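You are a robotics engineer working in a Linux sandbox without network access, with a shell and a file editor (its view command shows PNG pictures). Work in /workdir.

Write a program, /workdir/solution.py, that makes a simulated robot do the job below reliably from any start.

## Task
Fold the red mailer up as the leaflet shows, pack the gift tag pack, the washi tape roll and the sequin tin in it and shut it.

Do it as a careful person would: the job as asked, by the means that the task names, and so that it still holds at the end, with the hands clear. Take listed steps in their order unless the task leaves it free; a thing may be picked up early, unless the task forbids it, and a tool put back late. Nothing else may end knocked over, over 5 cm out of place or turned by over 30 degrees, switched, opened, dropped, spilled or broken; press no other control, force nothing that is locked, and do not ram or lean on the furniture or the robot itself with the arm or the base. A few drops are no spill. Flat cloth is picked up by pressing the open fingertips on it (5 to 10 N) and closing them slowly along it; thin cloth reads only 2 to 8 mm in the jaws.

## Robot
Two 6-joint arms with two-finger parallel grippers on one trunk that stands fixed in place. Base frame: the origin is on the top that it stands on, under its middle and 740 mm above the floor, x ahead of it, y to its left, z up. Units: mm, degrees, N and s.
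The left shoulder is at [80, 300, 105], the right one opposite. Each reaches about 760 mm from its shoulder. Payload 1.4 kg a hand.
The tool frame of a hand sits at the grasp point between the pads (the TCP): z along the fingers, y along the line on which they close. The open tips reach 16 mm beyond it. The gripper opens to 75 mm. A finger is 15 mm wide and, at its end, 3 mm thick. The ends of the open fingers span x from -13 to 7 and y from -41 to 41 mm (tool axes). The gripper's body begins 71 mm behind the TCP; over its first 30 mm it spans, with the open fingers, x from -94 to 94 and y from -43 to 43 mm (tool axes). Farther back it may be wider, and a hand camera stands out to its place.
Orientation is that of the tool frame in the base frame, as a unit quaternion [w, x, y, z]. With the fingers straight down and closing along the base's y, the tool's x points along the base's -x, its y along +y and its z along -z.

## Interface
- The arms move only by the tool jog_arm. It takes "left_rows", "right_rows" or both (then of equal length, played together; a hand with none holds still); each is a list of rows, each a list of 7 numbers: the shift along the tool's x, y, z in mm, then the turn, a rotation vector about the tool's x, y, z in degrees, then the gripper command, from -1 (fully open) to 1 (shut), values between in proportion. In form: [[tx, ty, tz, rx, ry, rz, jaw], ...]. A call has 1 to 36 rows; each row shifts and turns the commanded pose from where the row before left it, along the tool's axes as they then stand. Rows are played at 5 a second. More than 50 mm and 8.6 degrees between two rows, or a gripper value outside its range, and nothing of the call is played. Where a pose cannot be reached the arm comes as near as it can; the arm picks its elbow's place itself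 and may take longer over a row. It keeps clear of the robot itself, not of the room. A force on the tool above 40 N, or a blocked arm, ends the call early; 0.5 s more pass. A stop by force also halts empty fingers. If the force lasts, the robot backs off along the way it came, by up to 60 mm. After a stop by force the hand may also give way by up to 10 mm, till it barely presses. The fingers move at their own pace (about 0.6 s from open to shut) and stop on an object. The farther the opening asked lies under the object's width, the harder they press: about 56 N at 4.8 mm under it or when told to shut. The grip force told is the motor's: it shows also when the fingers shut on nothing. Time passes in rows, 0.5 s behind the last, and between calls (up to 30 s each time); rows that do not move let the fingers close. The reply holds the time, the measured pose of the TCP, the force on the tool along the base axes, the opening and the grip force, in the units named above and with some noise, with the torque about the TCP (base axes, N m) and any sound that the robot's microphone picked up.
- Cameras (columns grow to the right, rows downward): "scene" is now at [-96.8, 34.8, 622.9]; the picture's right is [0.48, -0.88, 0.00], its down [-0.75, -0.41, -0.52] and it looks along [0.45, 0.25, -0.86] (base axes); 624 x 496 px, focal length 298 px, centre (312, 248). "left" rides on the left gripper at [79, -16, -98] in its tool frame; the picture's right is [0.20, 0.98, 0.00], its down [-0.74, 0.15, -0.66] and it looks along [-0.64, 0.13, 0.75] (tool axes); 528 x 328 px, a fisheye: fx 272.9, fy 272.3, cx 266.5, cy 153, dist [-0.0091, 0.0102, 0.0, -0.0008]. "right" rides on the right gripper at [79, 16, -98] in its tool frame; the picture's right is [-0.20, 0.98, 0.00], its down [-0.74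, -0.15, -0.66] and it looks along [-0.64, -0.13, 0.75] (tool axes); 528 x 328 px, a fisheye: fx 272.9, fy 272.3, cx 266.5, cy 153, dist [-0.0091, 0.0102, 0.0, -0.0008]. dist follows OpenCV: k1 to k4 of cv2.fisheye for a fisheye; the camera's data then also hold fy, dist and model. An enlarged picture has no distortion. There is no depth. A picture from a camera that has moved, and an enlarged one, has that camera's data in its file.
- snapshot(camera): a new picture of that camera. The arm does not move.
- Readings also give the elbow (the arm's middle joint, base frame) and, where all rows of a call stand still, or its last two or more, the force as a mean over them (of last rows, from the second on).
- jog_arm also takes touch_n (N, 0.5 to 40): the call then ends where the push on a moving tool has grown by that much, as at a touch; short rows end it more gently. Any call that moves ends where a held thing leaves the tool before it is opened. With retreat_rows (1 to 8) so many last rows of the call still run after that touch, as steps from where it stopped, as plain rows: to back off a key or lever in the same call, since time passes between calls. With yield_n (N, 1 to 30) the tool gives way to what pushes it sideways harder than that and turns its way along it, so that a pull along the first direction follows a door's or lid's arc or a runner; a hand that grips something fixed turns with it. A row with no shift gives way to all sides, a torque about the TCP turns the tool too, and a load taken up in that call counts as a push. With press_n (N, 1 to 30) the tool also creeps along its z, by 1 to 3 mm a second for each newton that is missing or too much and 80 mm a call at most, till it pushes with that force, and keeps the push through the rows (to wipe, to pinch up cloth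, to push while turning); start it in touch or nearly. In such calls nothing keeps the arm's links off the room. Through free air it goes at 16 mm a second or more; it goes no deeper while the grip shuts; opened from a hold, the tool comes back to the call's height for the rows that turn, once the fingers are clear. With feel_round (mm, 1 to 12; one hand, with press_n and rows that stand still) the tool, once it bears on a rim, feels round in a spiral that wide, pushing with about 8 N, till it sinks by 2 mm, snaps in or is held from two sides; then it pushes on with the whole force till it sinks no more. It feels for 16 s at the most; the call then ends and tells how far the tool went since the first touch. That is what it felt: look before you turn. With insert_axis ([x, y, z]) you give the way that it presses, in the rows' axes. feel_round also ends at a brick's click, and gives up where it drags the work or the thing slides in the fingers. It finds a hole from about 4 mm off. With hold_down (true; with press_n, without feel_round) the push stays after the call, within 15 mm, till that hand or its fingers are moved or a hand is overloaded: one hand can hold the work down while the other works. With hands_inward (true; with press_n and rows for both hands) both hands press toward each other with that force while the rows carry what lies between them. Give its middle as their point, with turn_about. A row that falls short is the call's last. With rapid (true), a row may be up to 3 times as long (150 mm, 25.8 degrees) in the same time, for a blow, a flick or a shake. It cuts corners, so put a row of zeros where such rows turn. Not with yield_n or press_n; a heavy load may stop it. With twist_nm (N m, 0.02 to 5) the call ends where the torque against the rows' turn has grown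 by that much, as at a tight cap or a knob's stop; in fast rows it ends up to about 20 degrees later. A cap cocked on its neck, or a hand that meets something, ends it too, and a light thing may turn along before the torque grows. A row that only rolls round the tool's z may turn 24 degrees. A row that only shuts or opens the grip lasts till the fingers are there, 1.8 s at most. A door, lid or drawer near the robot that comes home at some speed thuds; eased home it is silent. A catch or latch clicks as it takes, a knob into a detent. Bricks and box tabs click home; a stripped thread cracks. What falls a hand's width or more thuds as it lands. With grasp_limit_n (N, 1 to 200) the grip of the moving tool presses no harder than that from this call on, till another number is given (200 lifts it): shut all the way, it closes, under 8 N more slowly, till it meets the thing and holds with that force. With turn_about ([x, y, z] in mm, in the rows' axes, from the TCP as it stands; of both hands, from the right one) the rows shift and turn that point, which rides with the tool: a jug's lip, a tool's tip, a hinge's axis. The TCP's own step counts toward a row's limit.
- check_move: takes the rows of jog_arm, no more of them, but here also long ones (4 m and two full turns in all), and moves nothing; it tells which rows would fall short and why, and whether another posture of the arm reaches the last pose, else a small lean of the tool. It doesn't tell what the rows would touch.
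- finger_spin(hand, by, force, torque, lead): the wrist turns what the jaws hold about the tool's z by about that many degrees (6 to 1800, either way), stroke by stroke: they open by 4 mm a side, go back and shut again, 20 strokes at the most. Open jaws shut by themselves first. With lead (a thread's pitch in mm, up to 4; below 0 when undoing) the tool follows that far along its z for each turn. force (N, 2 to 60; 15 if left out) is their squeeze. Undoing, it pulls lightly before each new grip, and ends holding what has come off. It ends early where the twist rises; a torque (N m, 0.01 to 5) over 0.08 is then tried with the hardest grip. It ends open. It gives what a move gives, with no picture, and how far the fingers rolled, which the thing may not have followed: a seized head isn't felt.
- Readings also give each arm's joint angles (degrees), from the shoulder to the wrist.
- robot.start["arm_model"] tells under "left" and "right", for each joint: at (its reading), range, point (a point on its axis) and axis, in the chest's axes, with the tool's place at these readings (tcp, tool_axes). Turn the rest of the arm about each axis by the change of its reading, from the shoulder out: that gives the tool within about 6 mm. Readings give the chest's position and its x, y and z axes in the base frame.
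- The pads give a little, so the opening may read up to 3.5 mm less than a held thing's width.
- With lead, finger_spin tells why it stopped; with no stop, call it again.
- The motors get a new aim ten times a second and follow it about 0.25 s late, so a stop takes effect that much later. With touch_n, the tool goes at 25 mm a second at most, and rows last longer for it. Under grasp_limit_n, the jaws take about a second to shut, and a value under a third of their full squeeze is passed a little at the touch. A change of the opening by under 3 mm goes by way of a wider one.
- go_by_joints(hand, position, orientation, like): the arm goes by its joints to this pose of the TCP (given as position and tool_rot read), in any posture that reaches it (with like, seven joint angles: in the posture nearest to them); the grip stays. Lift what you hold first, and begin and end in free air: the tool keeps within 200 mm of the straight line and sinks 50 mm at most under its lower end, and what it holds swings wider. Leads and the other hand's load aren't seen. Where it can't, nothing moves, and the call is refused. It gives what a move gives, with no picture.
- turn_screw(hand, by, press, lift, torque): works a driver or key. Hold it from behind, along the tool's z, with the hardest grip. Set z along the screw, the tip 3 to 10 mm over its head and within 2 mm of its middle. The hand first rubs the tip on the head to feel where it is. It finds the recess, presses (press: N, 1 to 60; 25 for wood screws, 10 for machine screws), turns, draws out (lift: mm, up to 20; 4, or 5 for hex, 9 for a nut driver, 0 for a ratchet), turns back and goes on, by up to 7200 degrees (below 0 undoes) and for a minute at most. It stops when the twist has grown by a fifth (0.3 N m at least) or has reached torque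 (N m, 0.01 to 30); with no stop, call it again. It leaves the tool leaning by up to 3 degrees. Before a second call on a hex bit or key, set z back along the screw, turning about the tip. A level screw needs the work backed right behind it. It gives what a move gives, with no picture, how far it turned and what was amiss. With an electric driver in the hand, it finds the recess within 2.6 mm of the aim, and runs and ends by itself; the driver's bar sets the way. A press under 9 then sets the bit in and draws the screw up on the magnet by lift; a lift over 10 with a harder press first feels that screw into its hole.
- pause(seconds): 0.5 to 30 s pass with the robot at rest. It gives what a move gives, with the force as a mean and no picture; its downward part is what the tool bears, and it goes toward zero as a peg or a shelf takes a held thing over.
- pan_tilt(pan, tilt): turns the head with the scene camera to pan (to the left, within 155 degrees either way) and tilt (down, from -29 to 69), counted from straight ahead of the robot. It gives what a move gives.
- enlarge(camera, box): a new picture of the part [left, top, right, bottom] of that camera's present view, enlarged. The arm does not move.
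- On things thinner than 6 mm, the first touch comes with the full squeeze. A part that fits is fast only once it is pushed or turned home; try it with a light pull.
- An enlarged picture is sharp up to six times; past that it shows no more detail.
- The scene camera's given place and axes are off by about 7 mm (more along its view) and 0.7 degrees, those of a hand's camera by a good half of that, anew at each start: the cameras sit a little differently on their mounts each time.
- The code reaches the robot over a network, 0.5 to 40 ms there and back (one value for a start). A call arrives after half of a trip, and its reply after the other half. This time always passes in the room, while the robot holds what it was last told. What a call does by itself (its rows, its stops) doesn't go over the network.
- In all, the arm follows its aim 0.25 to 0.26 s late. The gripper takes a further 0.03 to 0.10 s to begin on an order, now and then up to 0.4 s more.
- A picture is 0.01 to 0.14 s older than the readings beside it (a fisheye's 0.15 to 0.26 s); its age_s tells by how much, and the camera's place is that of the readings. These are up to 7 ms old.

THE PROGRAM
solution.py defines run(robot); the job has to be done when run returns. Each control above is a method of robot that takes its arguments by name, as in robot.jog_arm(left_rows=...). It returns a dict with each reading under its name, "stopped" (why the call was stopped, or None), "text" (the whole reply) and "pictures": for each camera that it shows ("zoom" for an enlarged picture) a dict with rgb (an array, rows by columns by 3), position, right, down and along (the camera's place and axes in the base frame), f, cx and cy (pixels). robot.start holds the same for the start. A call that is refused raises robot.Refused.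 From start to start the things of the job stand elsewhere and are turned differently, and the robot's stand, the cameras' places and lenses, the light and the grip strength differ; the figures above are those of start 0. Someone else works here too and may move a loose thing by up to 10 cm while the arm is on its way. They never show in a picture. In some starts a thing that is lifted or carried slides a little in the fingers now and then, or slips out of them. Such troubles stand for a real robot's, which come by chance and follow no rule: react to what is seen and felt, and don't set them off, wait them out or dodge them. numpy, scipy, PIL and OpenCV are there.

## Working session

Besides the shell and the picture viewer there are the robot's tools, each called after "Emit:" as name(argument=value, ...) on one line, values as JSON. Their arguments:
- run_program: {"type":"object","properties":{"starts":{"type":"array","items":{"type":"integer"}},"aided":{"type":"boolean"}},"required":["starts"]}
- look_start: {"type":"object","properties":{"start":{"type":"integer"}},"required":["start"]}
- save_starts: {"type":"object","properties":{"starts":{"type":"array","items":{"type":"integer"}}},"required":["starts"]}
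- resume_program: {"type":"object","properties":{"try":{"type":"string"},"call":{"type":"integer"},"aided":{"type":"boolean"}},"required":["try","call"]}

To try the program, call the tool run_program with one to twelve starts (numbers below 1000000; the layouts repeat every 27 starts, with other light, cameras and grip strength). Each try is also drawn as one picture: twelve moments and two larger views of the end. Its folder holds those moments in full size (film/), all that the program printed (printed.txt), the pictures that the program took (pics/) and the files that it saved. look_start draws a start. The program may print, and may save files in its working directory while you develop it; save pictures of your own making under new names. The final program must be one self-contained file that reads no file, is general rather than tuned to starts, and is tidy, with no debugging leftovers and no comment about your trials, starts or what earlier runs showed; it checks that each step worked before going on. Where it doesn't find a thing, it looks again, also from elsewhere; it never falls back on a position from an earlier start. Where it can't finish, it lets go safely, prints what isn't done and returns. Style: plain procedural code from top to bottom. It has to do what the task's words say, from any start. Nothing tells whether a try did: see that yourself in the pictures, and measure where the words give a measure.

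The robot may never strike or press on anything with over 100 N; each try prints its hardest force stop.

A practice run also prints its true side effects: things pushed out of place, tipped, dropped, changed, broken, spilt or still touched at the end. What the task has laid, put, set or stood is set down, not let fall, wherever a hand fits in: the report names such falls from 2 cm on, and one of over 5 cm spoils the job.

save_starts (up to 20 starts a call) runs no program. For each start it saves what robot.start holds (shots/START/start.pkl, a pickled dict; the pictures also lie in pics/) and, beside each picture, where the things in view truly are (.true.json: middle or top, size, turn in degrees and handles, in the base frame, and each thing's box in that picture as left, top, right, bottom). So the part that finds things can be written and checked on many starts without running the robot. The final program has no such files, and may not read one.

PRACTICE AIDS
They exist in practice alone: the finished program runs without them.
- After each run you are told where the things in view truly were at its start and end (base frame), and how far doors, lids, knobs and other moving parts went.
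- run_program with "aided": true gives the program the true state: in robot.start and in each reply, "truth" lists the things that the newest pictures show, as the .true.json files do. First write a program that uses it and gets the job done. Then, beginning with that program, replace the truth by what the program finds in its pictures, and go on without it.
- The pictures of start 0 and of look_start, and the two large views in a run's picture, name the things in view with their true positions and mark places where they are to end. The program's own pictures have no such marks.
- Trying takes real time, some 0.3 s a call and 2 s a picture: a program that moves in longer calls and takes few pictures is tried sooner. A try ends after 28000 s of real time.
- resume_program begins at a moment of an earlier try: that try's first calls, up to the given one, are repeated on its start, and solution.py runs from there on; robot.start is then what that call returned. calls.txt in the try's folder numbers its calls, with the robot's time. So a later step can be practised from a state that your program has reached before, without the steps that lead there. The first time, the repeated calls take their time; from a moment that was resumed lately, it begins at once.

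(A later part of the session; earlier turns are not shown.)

Emit:
run_program(starts=[7,8,34,35,50,31,32,53,54,55,56,57], aided=true)

```text
start 7: the program crashed; ended at 857 s after 1077 calls; force stops 0; side effects: none; picture: runs/083_start7/film.png
truly, at the start (base frame, mm): red mailer middle [127.0, 131.0, 2.0], turned -86.0 degrees; gift tag pack middle [245.0, -294.0, 14.0], turned 92.0 degrees; red mailer inside top [131.0, 131.0, 3.0], turned -86.0 degrees; washi tape roll middle [335.0, -295.0, 14.0], turned 89.0 degrees; sequin tin middle [425.0, -296.0, 14.0], turned 89.0 degrees; small kit board middle [335.0, -295.0, 3.0], turned 89.0 degrees; red mailer left lid wing middle [306.0, 255.0, 2.0], turned to 0.0 degrees (shut 90.0, open 0.0); red mailer tuck flap middle [401.0, 150.0, 2.0], turned to -0.0 degrees (shut 90.0, open 0.0); red mailer lid middle [313.0, 144.0, 2.0], turned to -0.0 degrees (shut 90.0, open 0.0); red mailer left back ear middle [211.0, 260.0, 2.0], turned to 0.0 degrees (shut 90.0, open 0.0); mailer leaflet middle [573.0, 134.0, 133.0], turned -99.0 degrees; red mailer back wall middle [221.0, 138.0, 2.0], turned to -0.0 degrees (shut 90.0, open 0.0); red mailer right lid wing middle [321.0, 33.0, 2.0], turned to 0.0 degrees (shut 90.0, open 0.0); red mailer left outer wall middle [118.0, 262.0, 2.0], turned to 0.0 degrees (shut 90.0, open 0.0); red mailer left wall top middle [115.0, 298.0, 2.0], turned to 0.0 degrees (shut 90.0, open 0.0); red mailer left inner wall middle [113.0, 333.0, 2.0], turned to 0.0 degrees (shut 90.0, open 0.0)
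truly, at the end (base frame, mm): red mailer middle [155.0, 168.0, 2.0], turned -84.0 degrees; gift tag pack middle [245.0, -294.0, 14.0], turned 92.0 degrees; red mailer inside top [159.0, 168.0, 3.0], turned -84.0 degrees; washi tape roll middle [335.0, -295.0, 14.0], turned 89.0 degrees; sequin tin middle [425.0, -296.0, 14.0], turned 89.0 degrees; red mailer front wall middle [61.0, 158.0, 2.0], turned to 0.0 degrees (shut 90.0, open 0.0); red mailer right front ear middle [76.0, 36.0, 2.0], turned to 0.0 degrees (shut 90.0, open 0.0); red mailer left front ear middle [49.0, 280.0, 2.0], turned to 0.0 degrees (shut 90.0, open 0.0); small kit board middle [335.0, -295.0, 3.0], turned 89.0 degrees; red mailer right outer wall middle [169.0, 38.0, 2.0], turned to 0.0 degrees (shut 90.0, open 0.0); red mailer left outer wall middle [141.0, 298.0, 2.0], turned to 0.0 degrees (shut 90.0, open 0.0); red mailer right wall top middle [173.0, 2.0, 2.0], turned to 0.0 degrees (shut 90.0, open 0.0); red mailer back wall middle [248.0, 178.0, 2.0], turned to -0.0 degrees (shut 90.0, open 0.0); red mailer left wall top middle [137.0, 334.0, 2.0], turned to 0.0 degrees (shut 90.0, open 0.0); red mailer right inner wall middle [176.0, -33.0, 2.0], turned to 0.0 degrees (shut 90.0, open 0.0); red mailer right back ear middle [260.0, 56.0, 2.0], turned to 0.1 degrees (shut 90.0, open 0.0)
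truly, parts that move: red mailer left lid wing turns from 90 (shut) to 0 (open) degrees: 0 at the start, 0 to 0.2 on the way, 0.2 at the end; red mailer tuck flap turns from 90 (shut) to 0 (open) degrees: -0 at the start, -0 to -0 on the way, -0 at the end; red mailer lid turns from 90 (shut) to 0 (open) degrees: -0 at the start, -0 to -0 on the way, 0 at the end; red mailer left back ear turns from 90 (shut) to 0 (open) degrees: 0 at the start, 0 to 0.1 on the way, 0.1 at the end; red mailer back wall turns from 90 (shut) to 0 (open) degrees: -0 at the start, -0 to -0 on the way, -0 at the end; red mailer right lid wing turns from 90 (shut) to 0 (open) degrees: 0 at the start, 0 to 0.1 on the way, 0.1 at the end; red mailer left outer wall turns from 90 (shut) to 0 (open) degrees: 0 at the start, 0 to 0 on the way, 0 at the end; red mailer left wall top turns from 90 (shut) to 0 (open) degrees: 0 at the start, 0 to 0 on the way, 0 at the end
 1756, in raise_front
    tried(flip, hand, box, 'front', x, 52, 4 + DIPS[attempt % 3])
    ~~~~~^^^^^^^^^^^^^^^^^^^^^^^^^^^^^^^^^^^^^^^^^^^^^^^^^^^^^^^^
  File "solution.py", line 1610, in tried
    clear_hands()
    ~~~~~~~~~~~^^
  File "solution.py", line 1625, in clear_hands
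    step(hand)
    ~~~~^^^^^^
  File "solution.py", line 891, in back_off
    move(hand, [(P - by * R[:, 2], R)])
    ~~~~^^^^^^^^^^^^^^^^^^^^^^^^^^^^^^^
  File "solution.py", line 258, in move
    return play({hand: dense(S['cmd'][hand], poses, step)}, None if jaw is None else {hand: jaw}, **opts)
  File "solution.py", line 254, in play
    return play(rest, **opts) if rest else r
           ~~~~^^^^^^^^^^^^^^
  File "solution.py", line 254, in play
    return play(rest, **opts) if rest else r
           ~~~~^^^^^^^^^^^^^^
  File "solution.py", line 254, in play
    return play(rest, **opts) if rest else r
           ~~~~^^^^^^^^^^^^^^
  [Previous line repeated 977 more times]
  File "solution.py", line 235, in play
    r = note(S['robot'].jog_arm(**rows, **opts))
             ~~~~~~~~~~~~~~~~~~^^^^^^^^^^^^^^^^
  File "solution.py", line 829, in call
    r = getattr(s.robot, name)(**k); learn(r)
    ~~~~~~~~~^^^^^^^^^^^^^^^^^^^^^^^^^^^^^^^^^^^^^^^^^^^^^^^^^^^^^^^^^^^^^^^^^^^^^^^^^^^^^^^^^^^^
    for chunk in iterable:
                 ^^^^^^^^
    yield from _iterencode_dict(o, _current_indent_level)
    yield from chunks
    yield from chunks
    yield from chunks
    yield buf + _floatstr(value)
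                ~~~~~~~~~^^^^^^^
RecursionError: maximum recursion depth exceeded

start 8: the program crashed; ended at 857 s after 1056 calls; force stops 0; side effects: none; picture: runs/083_start8/film.png
truly, at the start (base frame, mm): red mailer middle [148.0, 90.0, 2.0], turned -77.0 degrees; gift tag pack middle [390.0, -248.0, 14.0], turned -66.0 degrees; red mailer inside top [152.0, 91.0, 3.0], turned -77.0 degrees; washi tape roll middle [306.0, -280.0, 14.0], turned -69.0 degrees; sequin tin middle [222.0, -312.0, 14.0], turned -69.0 degrees; small kit board middle [306.0, -280.0, 3.0], turned -69.0 degrees; red mailer left lid wing middle [306.0, 240.0, 2.0], turned to 0.0 degrees (shut 90.0, open 0.0); red mailer tuck flap middle [417.0, 152.0, 2.0], turned to -0.0 degrees (shut 90.0, open 0.0); red mailer lid middle [330.0, 132.0, 2.0], turned to -0.0 degrees (shut 90.0, open 0.0); red mailer left back ear middle [211.0, 230.0, 2.0], turned to 0.0 degrees (shut 90.0, open 0.0); mailer leaflet middle [568.0, 105.0, 133.0], turned -105.0 degrees; red mailer back wall middle [240.0, 111.0, 2.0], turned to -0.0 degrees (shut 90.0, open 0.0); red mailer right lid wing middle [356.0, 24.0, 2.0], turned to 0.0 degrees (shut 90.0, open 0.0); red mailer right inner wall middle [194.0, -107.0, 2.0], turned to 0.0 degrees (shut 90.0, open 0.0); red mailer left outer wall middle [119.0, 218.0, 2.0], turned to 0.0 degrees (shut 90.0, open 0.0); red mailer left wall top middle [111.0, 253.0, 2.0], turned to 0.0 degrees (shut 90.0, open 0.0)
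truly, at the end (base frame, mm): red mailer middle [154.0, 178.0, 2.0], turned -74.0 degrees; gift tag pack middle [390.0, -248.0, 14.0], turned -66.0 degrees; red mailer inside top [158.0, 179.0, 3.0], turned -74.0 degrees; washi tape roll middle [306.0, -280.0, 14.0], turned -69.0 degrees; sequin tin middle [222.0, -312.0, 14.0], turned -69.0 degrees; red mailer front wall middle [64.0, 151.0, 2.0], turned to 0.0 degrees (shut 90.0, open 0.0); red mailer right front ear middle [99.0, 34.0, 2.0], turned to 0.2 degrees (shut 90.0, open 0.0); small kit board middle [306.0, -280.0, 3.0], turned -69.0 degrees; red mailer right outer wall middle [191.0, 52.0, 2.0], turned to 0.0 degrees (shut 90.0, open 0.0); red mailer left front ear middle [30.0, 269.0, 2.0], turned to 0.0 degrees (shut 90.0, open 0.0); red mailer right wall top middle [201.0, 18.0, 2.0], turned to 0.0 degrees (shut 90.0, open 0.0); red mailer left outer wall middle [117.0, 304.0, 2.0], turned to 0.0 degrees (shut 90.0, open 0.0); red mailer back wall middle [244.0, 204.0, 2.0], turned to -0.0 degrees (shut 90.0, open 0.0); red mailer right inner wall middle [211.0, -16.0, 2.0], turned to 0.0 degrees (shut 90.0, open 0.0); red mailer right back ear middle [277.0, 86.0, 2.0], turned to 0.3 degrees (shut 90.0, open 0.0); red mailer left wall top middle [107.0, 338.0, 2.0], turned to 0.0 degrees (shut 90.0, open 0.0)
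truly, parts that move: red mailer left lid wing turns from 90 (shut) to 0 (open) degrees: 0 at the start, 0 to 0.2 on the way, 0.2 at the end; red mailer tuck flap turns from 90 (shut) to 0 (open) degrees: -0 at the start, -0 to -0 on the way, -0 at the end; red mailer lid turns from 90 (shut) to 0 (open) degrees: -0 at the start, -0 to -0 on the way, 0 at the end; red mailer left back ear turns from 90 (shut) to 0 (open) degrees: 0 at the start, 0 to 0.1 on the way, 0.1 at the end; red mailer back wall turns from 90 (shut) to 0 (open) degrees: -0 at the start, -0 to -0 on the way, -0 at the end; red mailer right lid wing turns from 90 (shut) to 0 (open) degrees: 0 at the start, 0 to 0.3 on the way, 0.3 at the end; red mailer right inner wall turns from 90 (shut) to 0 (open) degrees: 0 at the start, 0 to 0 on the way, 0 at the end; red mailer left outer wall turns from 90 (shut) to 0 (open) degrees: 0 at the start, 0 to 0 on the way, 0 at the end
 1756, in raise_front
    tried(flip, hand, box, 'front', x, 52, 4 + DIPS[attempt % 3])
    ~~~~~^^^^^^^^^^^^^^^^^^^^^^^^^^^^^^^^^^^^^^^^^^^^^^^^^^^^^^^^
  File "solution.py", line 1610, in tried
    clear_hands()
    ~~~~~~~~~~~^^
  File "solution.py", line 1625, in clear_hands
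    step(hand)
    ~~~~^^^^^^
  File "solution.py", line 891, in back_off
    move(hand, [(P - by * R[:, 2], R)])
    ~~~~^^^^^^^^^^^^^^^^^^^^^^^^^^^^^^^
  File "solution.py", line 258, in move
    return play({hand: dense(S['cmd'][hand], poses, step)}, None if jaw is None else {hand: jaw}, **opts)
  File "solution.py", line 254, in play
    return play(rest, **opts) if rest else r
           ~~~~^^^^^^^^^^^^^^
  File "solution.py", line 254, in play
    return play(rest, **opts) if rest else r
           ~~~~^^^^^^^^^^^^^^
  File "solution.py", line 254, in play
    return play(rest, **opts) if rest else r
           ~~~~^^^^^^^^^^^^^^
  [Previous line repeated 977 more times]
  File "solution.py", line 235, in play
    r = note(S['robot'].jog_arm(**rows, **opts))
             ~~~~~~~~~~~~~~~~~~^^^^^^^^^^^^^^^^
  File "solution.py", line 829, in call
    r = getattr(s.robot, name)(**k); learn(r)
    ~~~~~~~~~^^^^^^^^^^^^^^^^^^^^^^^^^^^^^^^^^^^^^^^^^^^^^^^^^^^^^^^^^^^^^^^^^^^^^^^^^^^^^^^^^^^^
    for chunk in iterable:
                 ^^^^^^^^
    yield from _iterencode_dict(o, _current_indent_level)
    yield from chunks
    yield from chunks
    yield from chunks
    yield buf + _floatstr(value)
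                ~~~~~~~~~^^^^^^^
RecursionError: maximum recursion depth exceeded

start 34: the program crashed; ended at 1324 s after 1720 calls; force stops 0; side effects: none; picture: runs/083_start34/film.png
truly, at the start (base frame, mm): red mailer middle [127.0, 131.0, 2.0], turned -86.0 degrees; gift tag pack middle [245.0, -294.0, 14.0], turned 92.0 degrees; red mailer inside top [131.0, 131.0, 3.0], turned -86.0 degrees; washi tape roll middle [335.0, -295.0, 14.0], turned 89.0 degrees; sequin tin middle [425.0, -296.0, 14.0], turned 89.0 degrees; small kit board middle [335.0, -295.0, 3.0], turned 89.0 degrees; red mailer left lid wing middle [306.0, 255.0, 2.0], turned to 0.0 degrees (shut 90.0, open 0.0); red mailer tuck flap middle [401.0, 150.0, 2.0], turned to -0.0 degrees (shut 90.0, open 0.0); red mailer lid middle [313.0, 144.0, 2.0], turned to -0.0 degrees (shut 90.0, open 0.0); red mailer left back ear middle [211.0, 260.0, 2.0], turned to 0.0 degrees (shut 90.0, open 0.0); mailer leaflet middle [573.0, 134.0, 133.0], turned -99.0 degrees; red mailer back wall middle [221.0, 138.0, 2.0], turned to -0.0 degrees (shut 90.0, open 0.0); red mailer right lid wing middle [321.0, 33.0, 2.0], turned to 0.0 degrees (shut 90.0, open 0.0); red mailer left outer wall middle [118.0, 262.0, 2.0], turned to 0.0 degrees (shut 90.0, open 0.0); red mailer left wall top middle [115.0, 298.0, 2.0], turned to 0.0 degrees (shut 90.0, open 0.0); red mailer left inner wall middle [113.0, 333.0, 2.0], turned to 0.0 degrees (shut 90.0, open 0.0)
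truly, at the end (base frame, mm): red mailer middle [145.0, 135.0, 2.0], turned -85.0 degrees; gift tag pack middle [245.0, -294.0, 14.0], turned 92.0 degrees; red mailer inside top [149.0, 136.0, 3.0], turned -85.0 degrees; washi tape roll middle [335.0, -295.0, 14.0], turned 89.0 degrees; sequin tin middle [425.0, -296.0, 14.0], turned 89.0 degrees; red mailer right front ear middle [64.0, 5.0, 2.0], turned to 0.0 degrees (shut 90.0, open 0.0); red mailer left lid wing middle [321.0, 263.0, 2.0], turned to 0.0 degrees (shut 90.0, open 0.0); red mailer left back ear middle [226.0, 266.0, 2.0], turned to 0.0 degrees (shut 90.0, open 0.0); red mailer right wall top middle [160.0, -31.0, 2.0], turned to -0.0 degrees (shut 90.0, open 0.0); red mailer right outer wall middle [157.0, 5.0, 2.0], turned to 0.0 degrees (shut 90.0, open 0.0); red mailer right inner wall middle [163.0, -66.0, 2.0], turned to -0.0 degrees (shut 90.0, open 0.0); red mailer front wall middle [51.0, 127.0, 2.0], turned to -0.0 degrees (shut 90.0, open 0.0); red mailer left wall top middle [129.0, 301.0, 2.0], turned to 0.0 degrees (shut 90.0, open 0.0); red mailer left outer wall middle [133.0, 266.0, 2.0], turned to 0.0 degrees (shut 90.0, open 0.0); red mailer left inner wall middle [126.0, 337.0, 2.0], turned to 0.0 degrees (shut 90.0, open 0.0); red mailer lid middle [330.0, 152.0, 2.0], turned to 0.0 degrees (shut 90.0, open 0.0)
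truly, parts that move: red mailer left lid wing turns from 90 (shut) to 0 (open) degrees: 0 at the start, 0 to 0 on the way, 0 at the end; red mailer tuck flap turns from 90 (shut) to 0 (open) degrees: -0 at the start, -0 to -0 on the way, -0 at the end; red mailer lid turns from 90 (shut) to 0 (open) degrees: -0 at the start, -0 to -0 on the way, 0 at the end; red mailer left back ear turns from 90 (shut) to 0 (open) degrees: 0 at the start, 0 to 0 on the way, 0 at the end; red mailer back wall turns from 90 (shut) to 0 (open) degrees: -0 at the start, -0 to -0 on the way, -0 at the end; red mailer right lid wing turns from 90 (shut) to 0 (open) degrees: 0 at the start, 0 to 0 on the way, 0 at the end; red mailer left outer wall turns from 90 (shut) to 0 (open) degrees: 0 at the start, 0 to 0 on the way, 0 at the end; red mailer left wall top turns from 90 (shut) to 0 (open) degrees: 0 at the start, 0 to 0 on the way, 0 at the end
~^^^^^^^^^^^^^^^^^^^^^^^^^^^^^^^^^^^^^^^^^^^^^^^^^^^^^^^^
  File "solution.py", line 1610, in tried
    clear_hands()
    ~~~~~~~~~~~^^
  File "solution.py", line 1625, in clear_hands
    step(hand)
    ~~~~^^^^^^
  File "solution.py", line 1213, in leave
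    move(hand, [first, *takewhile(lambda pose: ik(hand, *pose)[1] > -3, rest)], step=44)
    ~~~~^^^^^^^^^^^^^^^^^^^^^^^^^^^^^^^^^^^^^^^^^^^^^^^^^^^^^^^^^^^^^^^^^^^^^^^^^^^^^^^^
  File "solution.py", line 258, in move
    return play({hand: dense(S['cmd'][hand], poses, step)}, None if jaw is None else {hand: jaw}, **opts)
  File "solution.py", line 254, in play
    return play(rest, **opts) if rest else r
           ~~~~^^^^^^^^^^^^^^
  File "solution.py", line 254, in play
    return play(rest, **opts) if rest else r
           ~~~~^^^^^^^^^^^^^^
  File "solution.py", line 254, in play
    return play(rest, **opts) if rest else r
           ~~~~^^^^^^^^^^^^^^
  [Previous line repeated 977 more times]
  File "solution.py", line 235, in play
    r = note(S['robot'].jog_arm(**rows, **opts))
             ~~~~~~~~~~~~~~~~~~^^^^^^^^^^^^^^^^
  File "solution.py", line 829, in call
    r = getattr(s.robot, name)(**k); learn(r)
    ~~~~~~~~~^^^^^^^^^^^^^^^^^^^^^^^^^^^^^^^^^^^^^^^^^^^^^^^^^^^^^^^^^^^^^^^^^^^^^^^^^^^^^^^^^^^^
    for chunk in iterable:
                 ^^^^^^^^
    yield from _iterencode_dict(o, _current_indent_level)
    yield from chunks
    yield from chunks
    yield from chunks
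    yield buf + _floatstr(value)
                ~~~~~~~~~^^^^^^^
RecursionError: maximum recursion depth exceeded

start 35: the program crashed; ended at 846 s after 1067 calls; force stops 0; side effects: none; picture: runs/083_start35/film.png
truly, at the start (base frame, mm): red mailer middle [148.0, 90.0, 2.0], turned -77.0 degrees; gift tag pack middle [390.0, -248.0, 14.0], turned -66.0 degrees; red mailer inside top [152.0, 91.0, 3.0], turned -77.0 degrees; washi tape roll middle [306.0, -280.0, 14.0], turned -69.0 degrees; sequin tin middle [222.0, -312.0, 14.0], turned -69.0 degrees; small kit board middle [306.0, -280.0, 3.0], turned -69.0 degrees; red mailer left lid wing middle [306.0, 240.0, 2.0], turned to 0.0 degrees (shut 90.0, open 0.0); red mailer tuck flap middle [417.0, 152.0, 2.0], turned to -0.0 degrees (shut 90.0, open 0.0); red mailer lid middle [330.0, 132.0, 2.0], turned to -0.0 degrees (shut 90.0, open 0.0); red mailer left back ear middle [211.0, 230.0, 2.0], turned to 0.0 degrees (shut 90.0, open 0.0); mailer leaflet middle [568.0, 105.0, 133.0], turned -105.0 degrees; red mailer back wall middle [240.0, 111.0, 2.0], turned to -0.0 degrees (shut 90.0, open 0.0); red mailer right lid wing middle [356.0, 24.0, 2.0], turned to 0.0 degrees (shut 90.0, open 0.0); red mailer right inner wall middle [194.0, -107.0, 2.0], turned to 0.0 degrees (shut 90.0, open 0.0); red mailer left outer wall middle [119.0, 218.0, 2.0], turned to 0.0 degrees (shut 90.0, open 0.0); red mailer left wall top middle [111.0, 253.0, 2.0], turned to 0.0 degrees (shut 90.0, open 0.0)
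truly, at the end (base frame, mm): red mailer middle [159.0, 178.0, 2.0], turned -75.0 degrees; gift tag pack middle [390.0, -248.0, 14.0], turned -66.0 degrees; red mailer inside top [163.0, 179.0, 3.0], turned -75.0 degrees; washi tape roll middle [306.0, -280.0, 14.0], turned -69.0 degrees; sequin tin middle [222.0, -312.0, 14.0], turned -69.0 degrees; red mailer front wall middle [69.0, 153.0, 2.0], turned to 0.0 degrees (shut 90.0, open 0.0); red mailer right front ear middle [102.0, 35.0, 2.0], turned to 0.1 degrees (shut 90.0, open 0.0); small kit board middle [306.0, -280.0, 3.0], turned -69.0 degrees; red mailer right outer wall middle [194.0, 51.0, 2.0], turned to 0.0 degrees (shut 90.0, open 0.0); red mailer left front ear middle [37.0, 271.0, 2.0], turned to 0.0 degrees (shut 90.0, open 0.0); red mailer right wall top middle [203.0, 17.0, 2.0], turned to 0.0 degrees (shut 90.0, open 0.0); red mailer left outer wall middle [125.0, 304.0, 2.0], turned to 0.0 degrees (shut 90.0, open 0.0); red mailer back wall middle [250.0, 203.0, 2.0], turned to -0.0 degrees (shut 90.0, open 0.0); red mailer right inner wall middle [213.0, -17.0, 2.0], turned to 0.0 degrees (shut 90.0, open 0.0); red mailer right back ear middle [281.0, 84.0, 2.0], turned to 0.3 degrees (shut 90.0, open 0.0); red mailer left wall top middle [115.0, 339.0, 2.0], turned to 0.0 degrees (shut 90.0, open 0.0)
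truly, parts that move: red mailer left lid wing turns from 90 (shut) to 0 (open) degrees: 0 at the start, 0 to 0.2 on the way, 0.2 at the end; red mailer tuck flap turns from 90 (shut) to 0 (open) degrees: -0 at the start, -0 to -0 on the way, 0 at the end; red mailer lid turns from 90 (shut) to 0 (open) degrees: -0 at the start, -0 to -0 on the way, 0 at the end; red mailer left back ear turns from 90 (shut) to 0 (open) degrees: 0 at the start, 0 to 0.3 on the way, 0.3 at the end; red mailer back wall turns from 90 (shut) to 0 (open) degrees: -0 at the start, -0 to -0 on the way, -0 at the end; red mailer right lid wing turns from 90 (shut) to 0 (open) degrees: 0 at the start, 0 to 0.2 on the way, 0.2 at the end; red mailer right inner wall turns from 90 (shut) to 0 (open) degrees: 0 at the start, 0 to 0 on the way, 0 at the end; red mailer left outer wall turns from 90 (shut) to 0 (open) degrees: 0 at the start, 0 to 0 on the way, 0 at the end
 1756, in raise_front
    tried(flip, hand, box, 'front', x, 52, 4 + DIPS[attempt % 3])
    ~~~~~^^^^^^^^^^^^^^^^^^^^^^^^^^^^^^^^^^^^^^^^^^^^^^^^^^^^^^^^
  File "solution.py", line 1610, in tried
    clear_hands()
    ~~~~~~~~~~~^^
  File "solution.py", line 1625, in clear_hands
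    step(hand)
    ~~~~^^^^^^
  File "solution.py", line 891, in back_off
    move(hand, [(P - by * R[:, 2], R)])
    ~~~~^^^^^^^^^^^^^^^^^^^^^^^^^^^^^^^
  File "solution.py", line 258, in move
    return play({hand: dense(S['cmd'][hand], poses, step)}, None if jaw is None else {hand: jaw}, **opts)
  File "solution.py", line 254, in play
    return play(rest, **opts) if rest else r
           ~~~~^^^^^^^^^^^^^^
  File "solution.py", line 254, in play
    return play(rest, **opts) if rest else r
           ~~~~^^^^^^^^^^^^^^
  File "solution.py", line 254, in play
    return play(rest, **opts) if rest else r
           ~~~~^^^^^^^^^^^^^^
  [Previous line repeated 977 more times]
  File "solution.py", line 235, in play
    r = note(S['robot'].jog_arm(**rows, **opts))
             ~~~~~~~~~~~~~~~~~~^^^^^^^^^^^^^^^^
  File "solution.py", line 829, in call
    r = getattr(s.robot, name)(**k); learn(r)
    ~~~~~~~~~^^^^^^^^^^^^^^^^^^^^^^^^^^^^^^^^^^^^^^^^^^^^^^^^^^^^^^^^^^^^^^^^^^^^^^^^^^^^^^^^^^^^
    for chunk in iterable:
                 ^^^^^^^^
    yield from _iterencode_dict(o, _current_indent_level)
    yield from chunks
    yield from chunks
    yield from chunks
    yield buf + _floatstr(value)
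                ~~~~~~~~~^^^^^^^
RecursionError: maximum recursion depth exceeded

start 50: the program ran to its end; ended at 1114 s after 624 calls; force stops 0; side effects: none; picture: runs/083_start50/film.png
truly, at the start (base frame, mm): red mailer middle [293.0, 93.0, 2.0], turned 53.0 degrees; gift tag pack middle [212.0, 393.0, 14.0], turned 168.0 degrees; red mailer inside top [290.0, 96.0, 3.0], turned 53.0 degrees; washi tape roll middle [235.0, 480.0, 14.0], turned 165.0 degrees; sequin tin middle [258.0, 567.0, 14.0], turned 165.0 degrees; small kit board middle [235.0, 480.0, 3.0], turned 165.0 degrees; red mailer right lid wing middle [212.0, 295.0, 2.0], turned to 0.0 degrees (shut 90.0, open 0.0); red mailer left front ear middle [293.0, -60.0, 2.0], turned to -0.0 degrees (shut 90.0, open 0.0); red mailer tuck flap middle [74.0, 260.0, 2.0], turned to -0.0 degrees (shut 90.0, open 0.0); red mailer left inner wall middle [170.0, -68.0, 2.0], turned to 0.0 degrees (shut 90.0, open 0.0); red mailer right back ear middle [294.0, 247.0, 2.0], turned to 0.0 degrees (shut 90.0, open 0.0); red mailer left wall top middle [192.0, -39.0, 2.0], turned to 0.0 degrees (shut 90.0, open 0.0); red mailer front wall middle [368.0, 36.0, 2.0], turned to 0.0 degrees (shut 90.0, open 0.0); red mailer lid middle [145.0, 206.0, 2.0], turned to -0.0 degrees (shut 90.0, open 0.0); red mailer left outer wall middle [214.0, -11.0, 2.0], turned to 0.0 degrees (shut 90.0, open 0.0); red mailer right inner wall middle [416.0, 254.0, 2.0], turned to 0.0 degrees (shut 90.0, open 0.0)
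truly, at the end (base frame, mm): red mailer middle [263.0, -13.0, 2.0], turned -133.0 degrees; red mailer inside top [265.0, -16.0, 3.0], turned -133.0 degrees; sequin tin middle [218.0, -30.0, 11.0], turned 73.0 degrees; red mailer right back ear middle [223.0, -107.0, 34.0], turned to 89.5 degrees (shut 90.0, open 0.0); red mailer left front ear middle [300.0, 82.0, 36.0], turned to 89.9 degrees (shut 90.0, open 0.0); small kit board middle [237.0, 482.0, 3.0], turned 165.0 degrees; red mailer right wall top middle [197.0, -82.0, 67.0], turned to 82.5 degrees (shut 90.0, open 0.0); red mailer left wall top middle [328.0, 56.0, 67.0], turned to 82.9 degrees (shut 90.0, open 0.0); red mailer right lid wing middle [205.0, -77.0, 48.0], turned to 91.0 degrees (shut 90.0, open 0.0); red mailer right outer wall middle [195.0, -85.0, 34.0], turned to 89.6 degrees (shut 90.0, open 0.0); red mailer right inner wall middle [200.0, -80.0, 35.0], turned to 96.9 degrees (shut 90.0, open 0.0); red mailer left outer wall middle [330.0, 59.0, 34.0], turned to 89.6 degrees (shut 90.0, open 0.0); red mailer left inner wall middle [325.0, 54.0, 35.0], turned to 96.5 degrees (shut 90.0, open 0.0); red mailer left lid wing middle [322.0, 48.0, 48.0], turned to 94.6 degrees (shut 90.0, open 0.0); red mailer back wall middle [309.0, -56.0, 34.0], turned to 87.2 degrees (shut 90.0, open 0.0); red mailer right front ear middle [170.0, -57.0, 36.0], turned to 89.8 degrees (shut 90.0, open 0.0)
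truly, parts that move: red mailer right lid wing turns from 90 (shut) to 0 (open) degrees: 0 at the start, -0.2 to 162.3 on the way, 91 at the end; red mailer left front ear turns from 90 (shut) to 0 (open) degrees: -0 at the start, -0 to 166.2 on the way, 89.9 at the end; red mailer tuck flap turns from 90 (shut) to 0 (open) degrees: -0 at the start, -17.5 to 113.4 on the way, 89.5 at the end; red mailer left inner wall turns from 90 (shut) to 0 (open) degrees: 0 at the start, 0 to 107.2 on the way, 96.5 at the end; red mailer right back ear turns from 90 (shut) to 0 (open) degrees: 0 at the start, -28.7 to 158.5 on the way, 89.5 at the end; red mailer left wall top turns from 90 (shut) to 0 (open) degrees: 0 at the start, 0 to 97.9 on the way, 82.9 at the end; red mailer front wall turns from 90 (shut) to 0 (open) degrees: 0 at the start, 0 to 91.2 on the way, 83.8 at the end; red mailer lid turns from 90 (shut) to 0 (open) degrees: -0 at the start, -16.7 to 87.6 on the way, 87.4 at the end
NOT DONE shut the lid

start 31: the program ran to its end; ended at 909 s after 506 calls; force stops 0; side effects: none; picture: runs/083_start31/film.png
truly, at the start (base frame, mm): red mailer middle [290.0, 143.0, 2.0], turned 64.0 degrees; gift tag pack middle [172.0, 461.0, 14.0], turned -135.0 degrees; red mailer inside top [286.0, 144.0, 3.0], turned 64.0 degrees; washi tape roll middle [112.0, 528.0, 14.0], turned -138.0 degrees; sequin tin middle [52.0, 595.0, 14.0], turned -138.0 degrees; red mailer right inner wall middle [377.0, 325.0, 2.0], turned to 0.0 degrees (shut 90.0, open 0.0); red mailer right wall top middle [361.0, 293.0, 2.0], turned to 0.0 degrees (shut 90.0, open 0.0); red mailer right outer wall middle [346.0, 261.0, 2.0], turned to 0.0 degrees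 (shut 90.0, open 0.0); red mailer right front ear middle [426.0, 213.0, 2.0], turned to -0.0 degrees (shut 90.0, open 0.0); red mailer right back ear middle [259.0, 293.0, 2.0], turned to 0.0 degrees (shut 90.0, open 0.0); red mailer front wall middle [374.0, 102.0, 2.0], turned to 0.0 degrees (shut 90.0, open 0.0); red mailer back wall middle [205.0, 183.0, 2.0], turned to -0.0 degrees (shut 90.0, open 0.0); red mailer right lid wing middle [169.0, 324.0, 2.0], turned to 0.0 degrees (shut 90.0, open 0.0); red mailer lid middle [121.0, 223.0, 2.0], turned to -0.0 degrees (shut 90.0, open 0.0); red mailer left front ear middle [321.0, -8.0, 2.0], turned to -0.0 degrees (shut 90.0, open 0.0); red mailer left outer wall middle [233.0, 24.0, 2.0], turned to 0.0 degrees (shut 90.0, open 0.0)
truly, at the end (base frame, mm): red mailer middle [266.0, -19.0, 2.0], turned -113.0 degrees; red mailer inside top [269.0, -21.0, 3.0], turned -113.0 degrees; red mailer right wall top middle [229.0, -107.0, 67.0], turned to 83.1 degrees (shut 90.0, open 0.0); red mailer right outer wall middle [228.0, -110.0, 34.0], turned to 89.6 degrees (shut 90.0, open 0.0); red mailer right inner wall middle [230.0, -103.0, 35.0], turned to 96.2 degrees (shut 90.0, open 0.0); red mailer right lid wing middle [233.0, -99.0, 40.0], turned to 92.1 degrees (shut 90.0, open 0.0); red mailer left front ear middle [268.0, 83.0, 35.0], turned to 89.8 degrees (shut 90.0, open 0.0); red mailer left wall top middle [303.0, 69.0, 67.0], turned to 83.8 degrees (shut 90.0, open 0.0); red mailer left outer wall middle [304.0, 72.0, 34.0], turned to 89.6 degrees (shut 90.0, open 0.0); red mailer right front ear middle [194.0, -92.0, 35.0], turned to 89.7 degrees (shut 90.0, open 0.0); red mailer left inner wall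 middle [301.0, 65.0, 35.0], turned to 95.5 degrees (shut 90.0, open 0.0); red mailer left lid wing middle [299.0, 60.0, 40.0], turned to 93.8 degrees (shut 90.0, open 0.0); red mailer back wall middle [322.0, -43.0, 34.0], turned to 91.2 degrees (shut 90.0, open 0.0); red mailer lid middle [266.0, -19.0, 64.0], turned to 91.0 degrees (shut 90.0, open 0.0); red mailer front wall middle [206.0, 6.0, 34.0], turned to 83.9 degrees (shut 90.0, open 0.0); red mailer tuck flap middle [211.0, 4.0, 33.0], turned to 88.5 degrees (shut 90.0, open 0.0)
truly, parts that move: red mailer right inner wall turns from 90 (shut) to 0 (open) degrees: 0 at the start, 0 to 110.4 on the way, 96.2 at the end; red mailer right wall top turns from 90 (shut) to 0 (open) degrees: 0 at the start, -0.1 to 98.5 on the way, 83.1 at the end; red mailer right outer wall turns from 90 (shut) to 0 (open) degrees: 0 at the start, 0 to 90.6 on the way, 89.6 at the end; red mailer right front ear turns from 90 (shut) to 0 (open) degrees: -0 at the start, -0 to 166 on the way, 89.7 at the end; red mailer right back ear turns from 90 (shut) to 0 (open) degrees: 0 at the start, -25.5 to 156.4 on the way, 89.6 at the end; red mailer front wall turns from 90 (shut) to 0 (open) degrees: 0 at the start, 0 to 90.9 on the way, 83.9 at the end; red mailer back wall turns from 90 (shut) to 0 (open) degrees: -0 at the start, -0.2 to 145.6 on the way, 91.2 at the end; red mailer right lid wing turns from 90 (shut) to 0 (open) degrees: 0 at the start, 0 to 161.8 on the way, 92.1 at the end
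done

start 32: the program ran to its end; ended at 958 s after 505 calls; force stops 1, the hardest at 40 N; side effects: none; picture: runs/083_start32/film.png
truly, at the start (base frame, mm): red mailer middle [252.0, 156.0, 2.0], turned 66.0 degrees; gift tag pack middle [185.0, 480.0, 14.0], turned -161.0 degrees; red mailer inside top [248.0, 158.0, 3.0], turned 66.0 degrees; washi tape roll middle [161.0, 567.0, 14.0], turned -164.0 degrees; sequin tin middle [137.0, 654.0, 14.0], turned -164.0 degrees; red mailer right front ear middle [387.0, 229.0, 2.0], turned to -0.0 degrees (shut 90.0, open 0.0); red mailer right inner wall middle [335.0, 340.0, 2.0], turned to 0.0 degrees (shut 90.0, open 0.0); red mailer right wall top middle [321.0, 308.0, 2.0], turned to 0.0 degrees (shut 90.0, open 0.0); red mailer right outer wall middle [306.0, 276.0, 2.0], turned to 0.0 degrees (shut 90.0, open 0.0); red mailer right back ear middle [218.0, 306.0, 2.0], turned to 0.0 degrees (shut 90.0, open 0.0); red mailer front wall middle [337.0, 118.0, 2.0], turned to 0.0 degrees (shut 90.0, open 0.0); red mailer back wall middle [166.0, 195.0, 2.0], turned to -0.0 degrees (shut 90.0, open 0.0); red mailer right lid wing middle [127.0, 335.0, 2.0], turned to 0.0 degrees (shut 90.0, open 0.0); red mailer left front ear middle [286.0, 6.0, 2.0], turned to -0.0 degrees (shut 90.0, open 0.0); red mailer lid middle [82.0, 233.0, 2.0], turned to -0.0 degrees (shut 90.0, open 0.0); red mailer left outer wall middle [198.0, 37.0, 2.0], turned to 0.0 degrees (shut 90.0, open 0.0)
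truly, at the end (base frame, mm): red mailer middle [291.0, -6.0, 2.0], turned -93.0 degrees; gift tag pack middle [185.0, 480.0, 14.0], turned -161.0 degrees; red mailer inside top [295.0, -6.0, 3.0], turned -93.0 degrees; red mailer left inner wall middle [300.0, 196.0, 2.0], turned to -0.1 degrees (shut 90.0, open 0.0); red mailer right wall top middle [284.0, -146.0, 56.0], turned to 20.0 degrees (shut 90.0, open 0.0); red mailer right inner wall middle [285.0, -121.0, 77.0], turned to 73.9 degrees (shut 90.0, open 0.0); red mailer left wall top middle [299.0, 161.0, 2.0], turned to -0.1 degrees (shut 90.0, open 0.0); red mailer right lid wing middle [355.0, -114.0, 128.0], turned to 44.0 degrees (shut 90.0, open 0.0); red mailer right outer wall middle [285.0, -125.0, 27.0], turned to 51.5 degrees (shut 90.0, open 0.0); red mailer left outer wall middle [297.0, 125.0, 2.0], turned to 0.1 degrees (shut 90.0, open 0.0); red mailer left lid wing middle [382.0, 101.0, 125.0], turned to 0.1 degrees (shut 90.0, open 0.0); red mailer right back ear middle [327.0, -105.0, 37.0], turned to 86.1 degrees (shut 90.0, open 0.0); red mailer right front ear middle [228.0, -98.0, 43.0], turned to 90.0 degrees (shut 90.0, open 0.0); red mailer left front ear middle [237.0, 89.0, 43.0], turned to 94.7 degrees (shut 90.0, open 0.0); red mailer left back ear middle [336.0, 90.0, 37.0], turned to 82.3 degrees (shut 90.0, open 0.0); red mailer lid middle [377.0, -10.0, 124.0], turned to -1.0 degrees (shut 90.0, open 0.0)
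truly, parts that move: red mailer right front ear turns from 90 (shut) to 0 (open) degrees: -0 at the start, -0 to 166.4 on the way, 90 at the end; red mailer right inner wall turns from 90 (shut) to 0 (open) degrees: 0 at the start, 0 to 132.3 on the way, 73.9 at the end; red mailer right wall top turns from 90 (shut) to 0 (open) degrees: 0 at the start, -8.9 to 97.9 on the way, 20 at the end; red mailer right outer wall turns from 90 (shut) to 0 (open) degrees: 0 at the start, -0.1 to 90.6 on the way, 51.5 at the end; red mailer right back ear turns from 90 (shut) to 0 (open) degrees: 0 at the start, -23.8 to 150.3 on the way, 86.1 at the end; red mailer front wall turns from 90 (shut) to 0 (open) degrees: 0 at the start, 0 to 91.4 on the way, 56.8 at the end; red mailer back wall turns from 90 (shut) to 0 (open) degrees: -0 at the start, -0.2 to 145 on the way, 79.5 at the end; red mailer right lid wing turns from 90 (shut) to 0 (open) degrees: 0 at the start, 0 to 104.9 on the way, 44 at the end
setback: stopped in row 1 (left hand): the force on the tool passed its limit at 40 N (the readings are from after the stop); the commanded pose is now the measured one
NOT DONE lock a side wall

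start 53: the program ran to its end; ended at 915 s after 509 calls; force stops 0; side effects: none; picture: runs/083_start53/film.png
truly, at the start (base frame, mm): red mailer middle [212.0, 82.0, 2.0], turned 102.0 degrees; gift tag pack middle [173.0, 612.0, 14.0], turned -42.0 degrees; red mailer inside top [208.0, 81.0, 3.0], turned 102.0 degrees; washi tape roll middle [109.0, 549.0, 14.0], turned -45.0 degrees; sequin tin middle [45.0, 486.0, 14.0], turned -45.0 degrees; red mailer right front ear middle [276.0, 221.0, 2.0], turned to -0.0 degrees (shut 90.0, open 0.0); red mailer front wall middle [304.0, 102.0, 2.0], turned to 0.0 degrees (shut 90.0, open 0.0); red mailer right wall top middle [176.0, 245.0, 2.0], turned to 0.0 degrees (shut 90.0, open 0.0); red mailer right inner wall middle [169.0, 280.0, 2.0], turned to 0.0 degrees (shut 90.0, open 0.0); red mailer right outer wall middle [184.0, 210.0, 2.0], turned to 0.0 degrees (shut 90.0, open 0.0); red mailer left inner wall middle [255.0, -115.0, 2.0], turned to 0.0 degrees (shut 90.0, open 0.0); red mailer left wall top middle [248.0, -81.0, 2.0], turned to 0.0 degrees (shut 90.0, open 0.0); red mailer left front ear middle [329.0, -18.0, 2.0], turned to -0.0 degrees (shut 90.0, open 0.0); red mailer left outer wall middle [240.0, -46.0, 2.0], turned to 0.0 degrees (shut 90.0, open 0.0); red mailer right back ear middle [95.0, 182.0, 2.0], turned to 0.0 degrees (shut 90.0, open 0.0); red mailer left back ear middle [147.0, -57.0, 2.0], turned to 0.0 degrees (shut 90.0, open 0.0)
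truly, at the end (base frame, mm): red mailer middle [280.0, -9.0, 2.0], turned -110.0 degrees; red mailer right wall top middle [247.0, -98.0, 67.0], turned to 82.7 degrees (shut 90.0, open 0.0); red mailer right outer wall middle [246.0, -101.0, 34.0], turned to 89.6 degrees (shut 90.0, open 0.0); red mailer left wall top middle [313.0, 80.0, 67.0], turned to 81.8 degrees (shut 90.0, open 0.0); red mailer right inner wall middle [249.0, -95.0, 35.0], turned to 96.7 degrees (shut 90.0, open 0.0); red mailer right lid wing middle [250.0, -90.0, 43.0], turned to 92.1 degrees (shut 90.0, open 0.0); red mailer left outer wall middle [314.0, 83.0, 34.0], turned to 89.6 degrees (shut 90.0, open 0.0); red mailer left inner wall middle [312.0, 77.0, 36.0], turned to 97.5 degrees (shut 90.0, open 0.0); red mailer left lid wing middle [310.0, 72.0, 43.0], turned to 92.2 degrees (shut 90.0, open 0.0); red mailer right front ear middle [215.0, -86.0, 34.0], turned to 89.5 degrees (shut 90.0, open 0.0); red mailer back wall middle [338.0, -30.0, 34.0], turned to 91.1 degrees (shut 90.0, open 0.0); red mailer lid middle [281.0, -9.0, 67.0], turned to 88.5 degrees (shut 90.0, open 0.0); red mailer tuck flap middle [225.0, 11.0, 38.0], turned to 91.0 degrees (shut 90.0, open 0.0); red mailer front wall middle [222.0, 13.0, 34.0], turned to 88.1 degrees (shut 90.0, open 0.0); small kit board middle [108.0, 552.0, 3.0], turned -46.0 degrees
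truly, parts that move: red mailer right front ear turns from 90 (shut) to 0 (open) degrees: -0 at the start, -0 to 166 on the way, 89.5 at the end; red mailer front wall turns from 90 (shut) to 0 (open) degrees: 0 at the start, 0 to 91 on the way, 88.1 at the end; red mailer right wall top turns from 90 (shut) to 0 (open) degrees: 0 at the start, 0 to 98.8 on the way, 82.7 at the end; red mailer right inner wall turns from 90 (shut) to 0 (open) degrees: 0 at the start, 0 to 111.3 on the way, 96.7 at the end; red mailer right outer wall turns from 90 (shut) to 0 (open) degrees: 0 at the start, 0 to 90.6 on the way, 89.6 at the end; red mailer left inner wall turns from 90 (shut) to 0 (open) degrees: 0 at the start, 0 to 110.5 on the way, 97.5 at the end; red mailer left wall top turns from 90 (shut) to 0 (open) degrees: 0 at the start, 0 to 98.6 on the way, 81.8 at the end; red mailer left front ear turns from 90 (shut) to 0 (open) degrees: -0 at the start, -0 to 164.6 on the way, 89.5 at the end
done

start 54: the program ran to its end; ended at 941 s after 523 calls; force stops 0; side effects: none; picture: runs/083_start54/film.png
truly, at the start (base frame, mm): red mailer middle [210.0, 154.0, 2.0], turned 111.0 degrees; gift tag pack middle [198.0, 640.0, 14.0], turned 37.0 degrees; red mailer inside top [206.0, 153.0, 3.0], turned 111.0 degrees; washi tape roll middle [248.0, 565.0, 14.0], turned 34.0 degrees; sequin tin middle [299.0, 491.0, 14.0], turned 34.0 degrees; red mailer right front ear middle [252.0, 302.0, 2.0], turned to -0.0 degrees (shut 90.0, open 0.0); red mailer front wall middle [297.0, 188.0, 2.0], turned to 0.0 degrees (shut 90.0, open 0.0); red mailer left front ear middle [340.0, 73.0, 2.0], turned to -0.0 degrees (shut 90.0, open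 0.0); red mailer right outer wall middle [163.0, 276.0, 2.0], turned to 0.0 degrees (shut 90.0, open 0.0); red mailer left inner wall middle [282.0, -35.0, 2.0], turned to 0.0 degrees (shut 90.0, open 0.0); red mailer left outer wall middle [257.0, 32.0, 2.0], turned to 0.0 degrees (shut 90.0, open 0.0); small kit board middle [248.0, 565.0, 3.0], turned 34.0 degrees; red mailer left wall top middle [269.0, -2.0, 2.0], turned to 0.0 degrees (shut 90.0, open 0.0); red mailer right back ear middle [79.0, 235.0, 2.0], turned to 0.0 degrees (shut 90.0, open 0.0); red mailer back wall middle [122.0, 120.0, 2.0], turned to -0.0 degrees (shut 90.0, open 0.0); red mailer left back ear middle [167.0, 7.0, 2.0], turned to 0.0 degrees (shut 90.0, open 0.0)
truly, at the end (base frame, mm): red mailer middle [272.0, -8.0, 2.0], turned -112.0 degrees; red mailer inside top [276.0, -10.0, 3.0], turned -112.0 degrees; red mailer right wall top middle [237.0, -97.0, 67.0], turned to 81.6 degrees (shut 90.0, open 0.0); red mailer right outer wall middle [236.0, -100.0, 34.0], turned to 89.6 degrees (shut 90.0, open 0.0); red mailer left front ear middle [272.0, 94.0, 36.0], turned to 89.8 degrees (shut 90.0, open 0.0); red mailer left wall top middle [307.0, 80.0, 67.0], turned to 82.4 degrees (shut 90.0, open 0.0); red mailer right inner wall middle [239.0, -93.0, 36.0], turned to 97.7 degrees (shut 90.0, open 0.0); red mailer right lid wing middle [241.0, -89.0, 40.0], turned to 90.5 degrees (shut 90.0, open 0.0); red mailer left outer wall middle [308.0, 84.0, 34.0], turned to 89.6 degrees (shut 90.0, open 0.0); red mailer left inner wall middle [306.0, 77.0, 35.0], turned to 96.9 degrees (shut 90.0, open 0.0); red mailer left lid wing middle [304.0, 71.0, 40.0], turned to 94.0 degrees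 (shut 90.0, open 0.0); red mailer right front ear middle [202.0, -83.0, 36.0], turned to 89.6 degrees (shut 90.0, open 0.0); red mailer back wall middle [329.0, -30.0, 34.0], turned to 91.2 degrees (shut 90.0, open 0.0); red mailer lid middle [272.0, -8.0, 64.0], turned to 91.0 degrees (shut 90.0, open 0.0); small kit board middle [251.0, 568.0, 3.0], turned 34.0 degrees; red mailer front wall middle [212.0, 16.0, 34.0], turned to 83.8 degrees (shut 90.0, open 0.0)
truly, parts that move: red mailer right front ear turns from 90 (shut) to 0 (open) degrees: -0 at the start, -0 to 163.3 on the way, 89.6 at the end; red mailer front wall turns from 90 (shut) to 0 (open) degrees: 0 at the start, 0 to 91.2 on the way, 83.8 at the end; red mailer left front ear turns from 90 (shut) to 0 (open) degrees: -0 at the start, -0 to 167.1 on the way, 89.8 at the end; red mailer right outer wall turns from 90 (shut) to 0 (open) degrees: 0 at the start, 0 to 90.5 on the way, 89.6 at the end; red mailer left inner wall turns from 90 (shut) to 0 (open) degrees: 0 at the start, 0 to 110.4 on the way, 96.9 at the end; red mailer left outer wall turns from 90 (shut) to 0 (open) degrees: 0 at the start, 0 to 90.5 on the way, 89.6 at the end; red mailer left wall top turns from 90 (shut) to 0 (open) degrees: 0 at the start, 0 to 98.8 on the way, 82.4 at the end; red mailer right back ear turns from 90 (shut) to 0 (open) degrees: 0 at the start, -26.2 to 144.3 on the way, 89.6 at the end
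done

start 55: the program ran to its end; ended at 928 s after 507 calls; force stops 0; side effects: none; picture: runs/083_start55/film.png
truly, at the start (base frame, mm): red mailer middle [278.0, 143.0, 2.0], turned 99.0 degrees; gift tag pack middle [236.0, 537.0, 14.0], turned -76.0 degrees; red mailer inside top [274.0, 142.0, 3.0], turned 99.0 degrees; washi tape roll middle [147.0, 520.0, 14.0], turned -79.0 degrees; sequin tin middle [59.0, 502.0, 14.0], turned -79.0 degrees; red mailer right front ear middle [350.0, 279.0, 2.0], turned to -0.0 degrees (shut 90.0, open 0.0); red mailer front wall middle [371.0, 158.0, 2.0], turned to 0.0 degrees (shut 90.0, open 0.0); red mailer right outer wall middle [257.0, 272.0, 2.0], turned to 0.0 degrees (shut 90.0, open 0.0); red mailer right wall top middle [251.0, 308.0, 2.0], turned to 0.0 degrees (shut 90.0, open 0.0); red mailer right inner wall middle [246.0, 343.0, 2.0], turned to 0.0 degrees (shut 90.0, open 0.0); red mailer right back ear middle [167.0, 249.0, 2.0], turned to 0.0 degrees (shut 90.0, open 0.0); red mailer left inner wall middle [311.0, -56.0, 2.0], turned to 0.0 degrees (shut 90.0, open 0.0); red mailer left front ear middle [389.0, 37.0, 2.0], turned to -0.0 degrees (shut 90.0, open 0.0); red mailer back wall middle [185.0, 128.0, 2.0], turned to -0.0 degrees (shut 90.0, open 0.0); red mailer left wall top middle [305.0, -22.0, 2.0], turned to 0.0 degrees (shut 90.0, open 0.0); red mailer left outer wall middle [299.0, 14.0, 2.0], turned to 0.0 degrees (shut 90.0, open 0.0)
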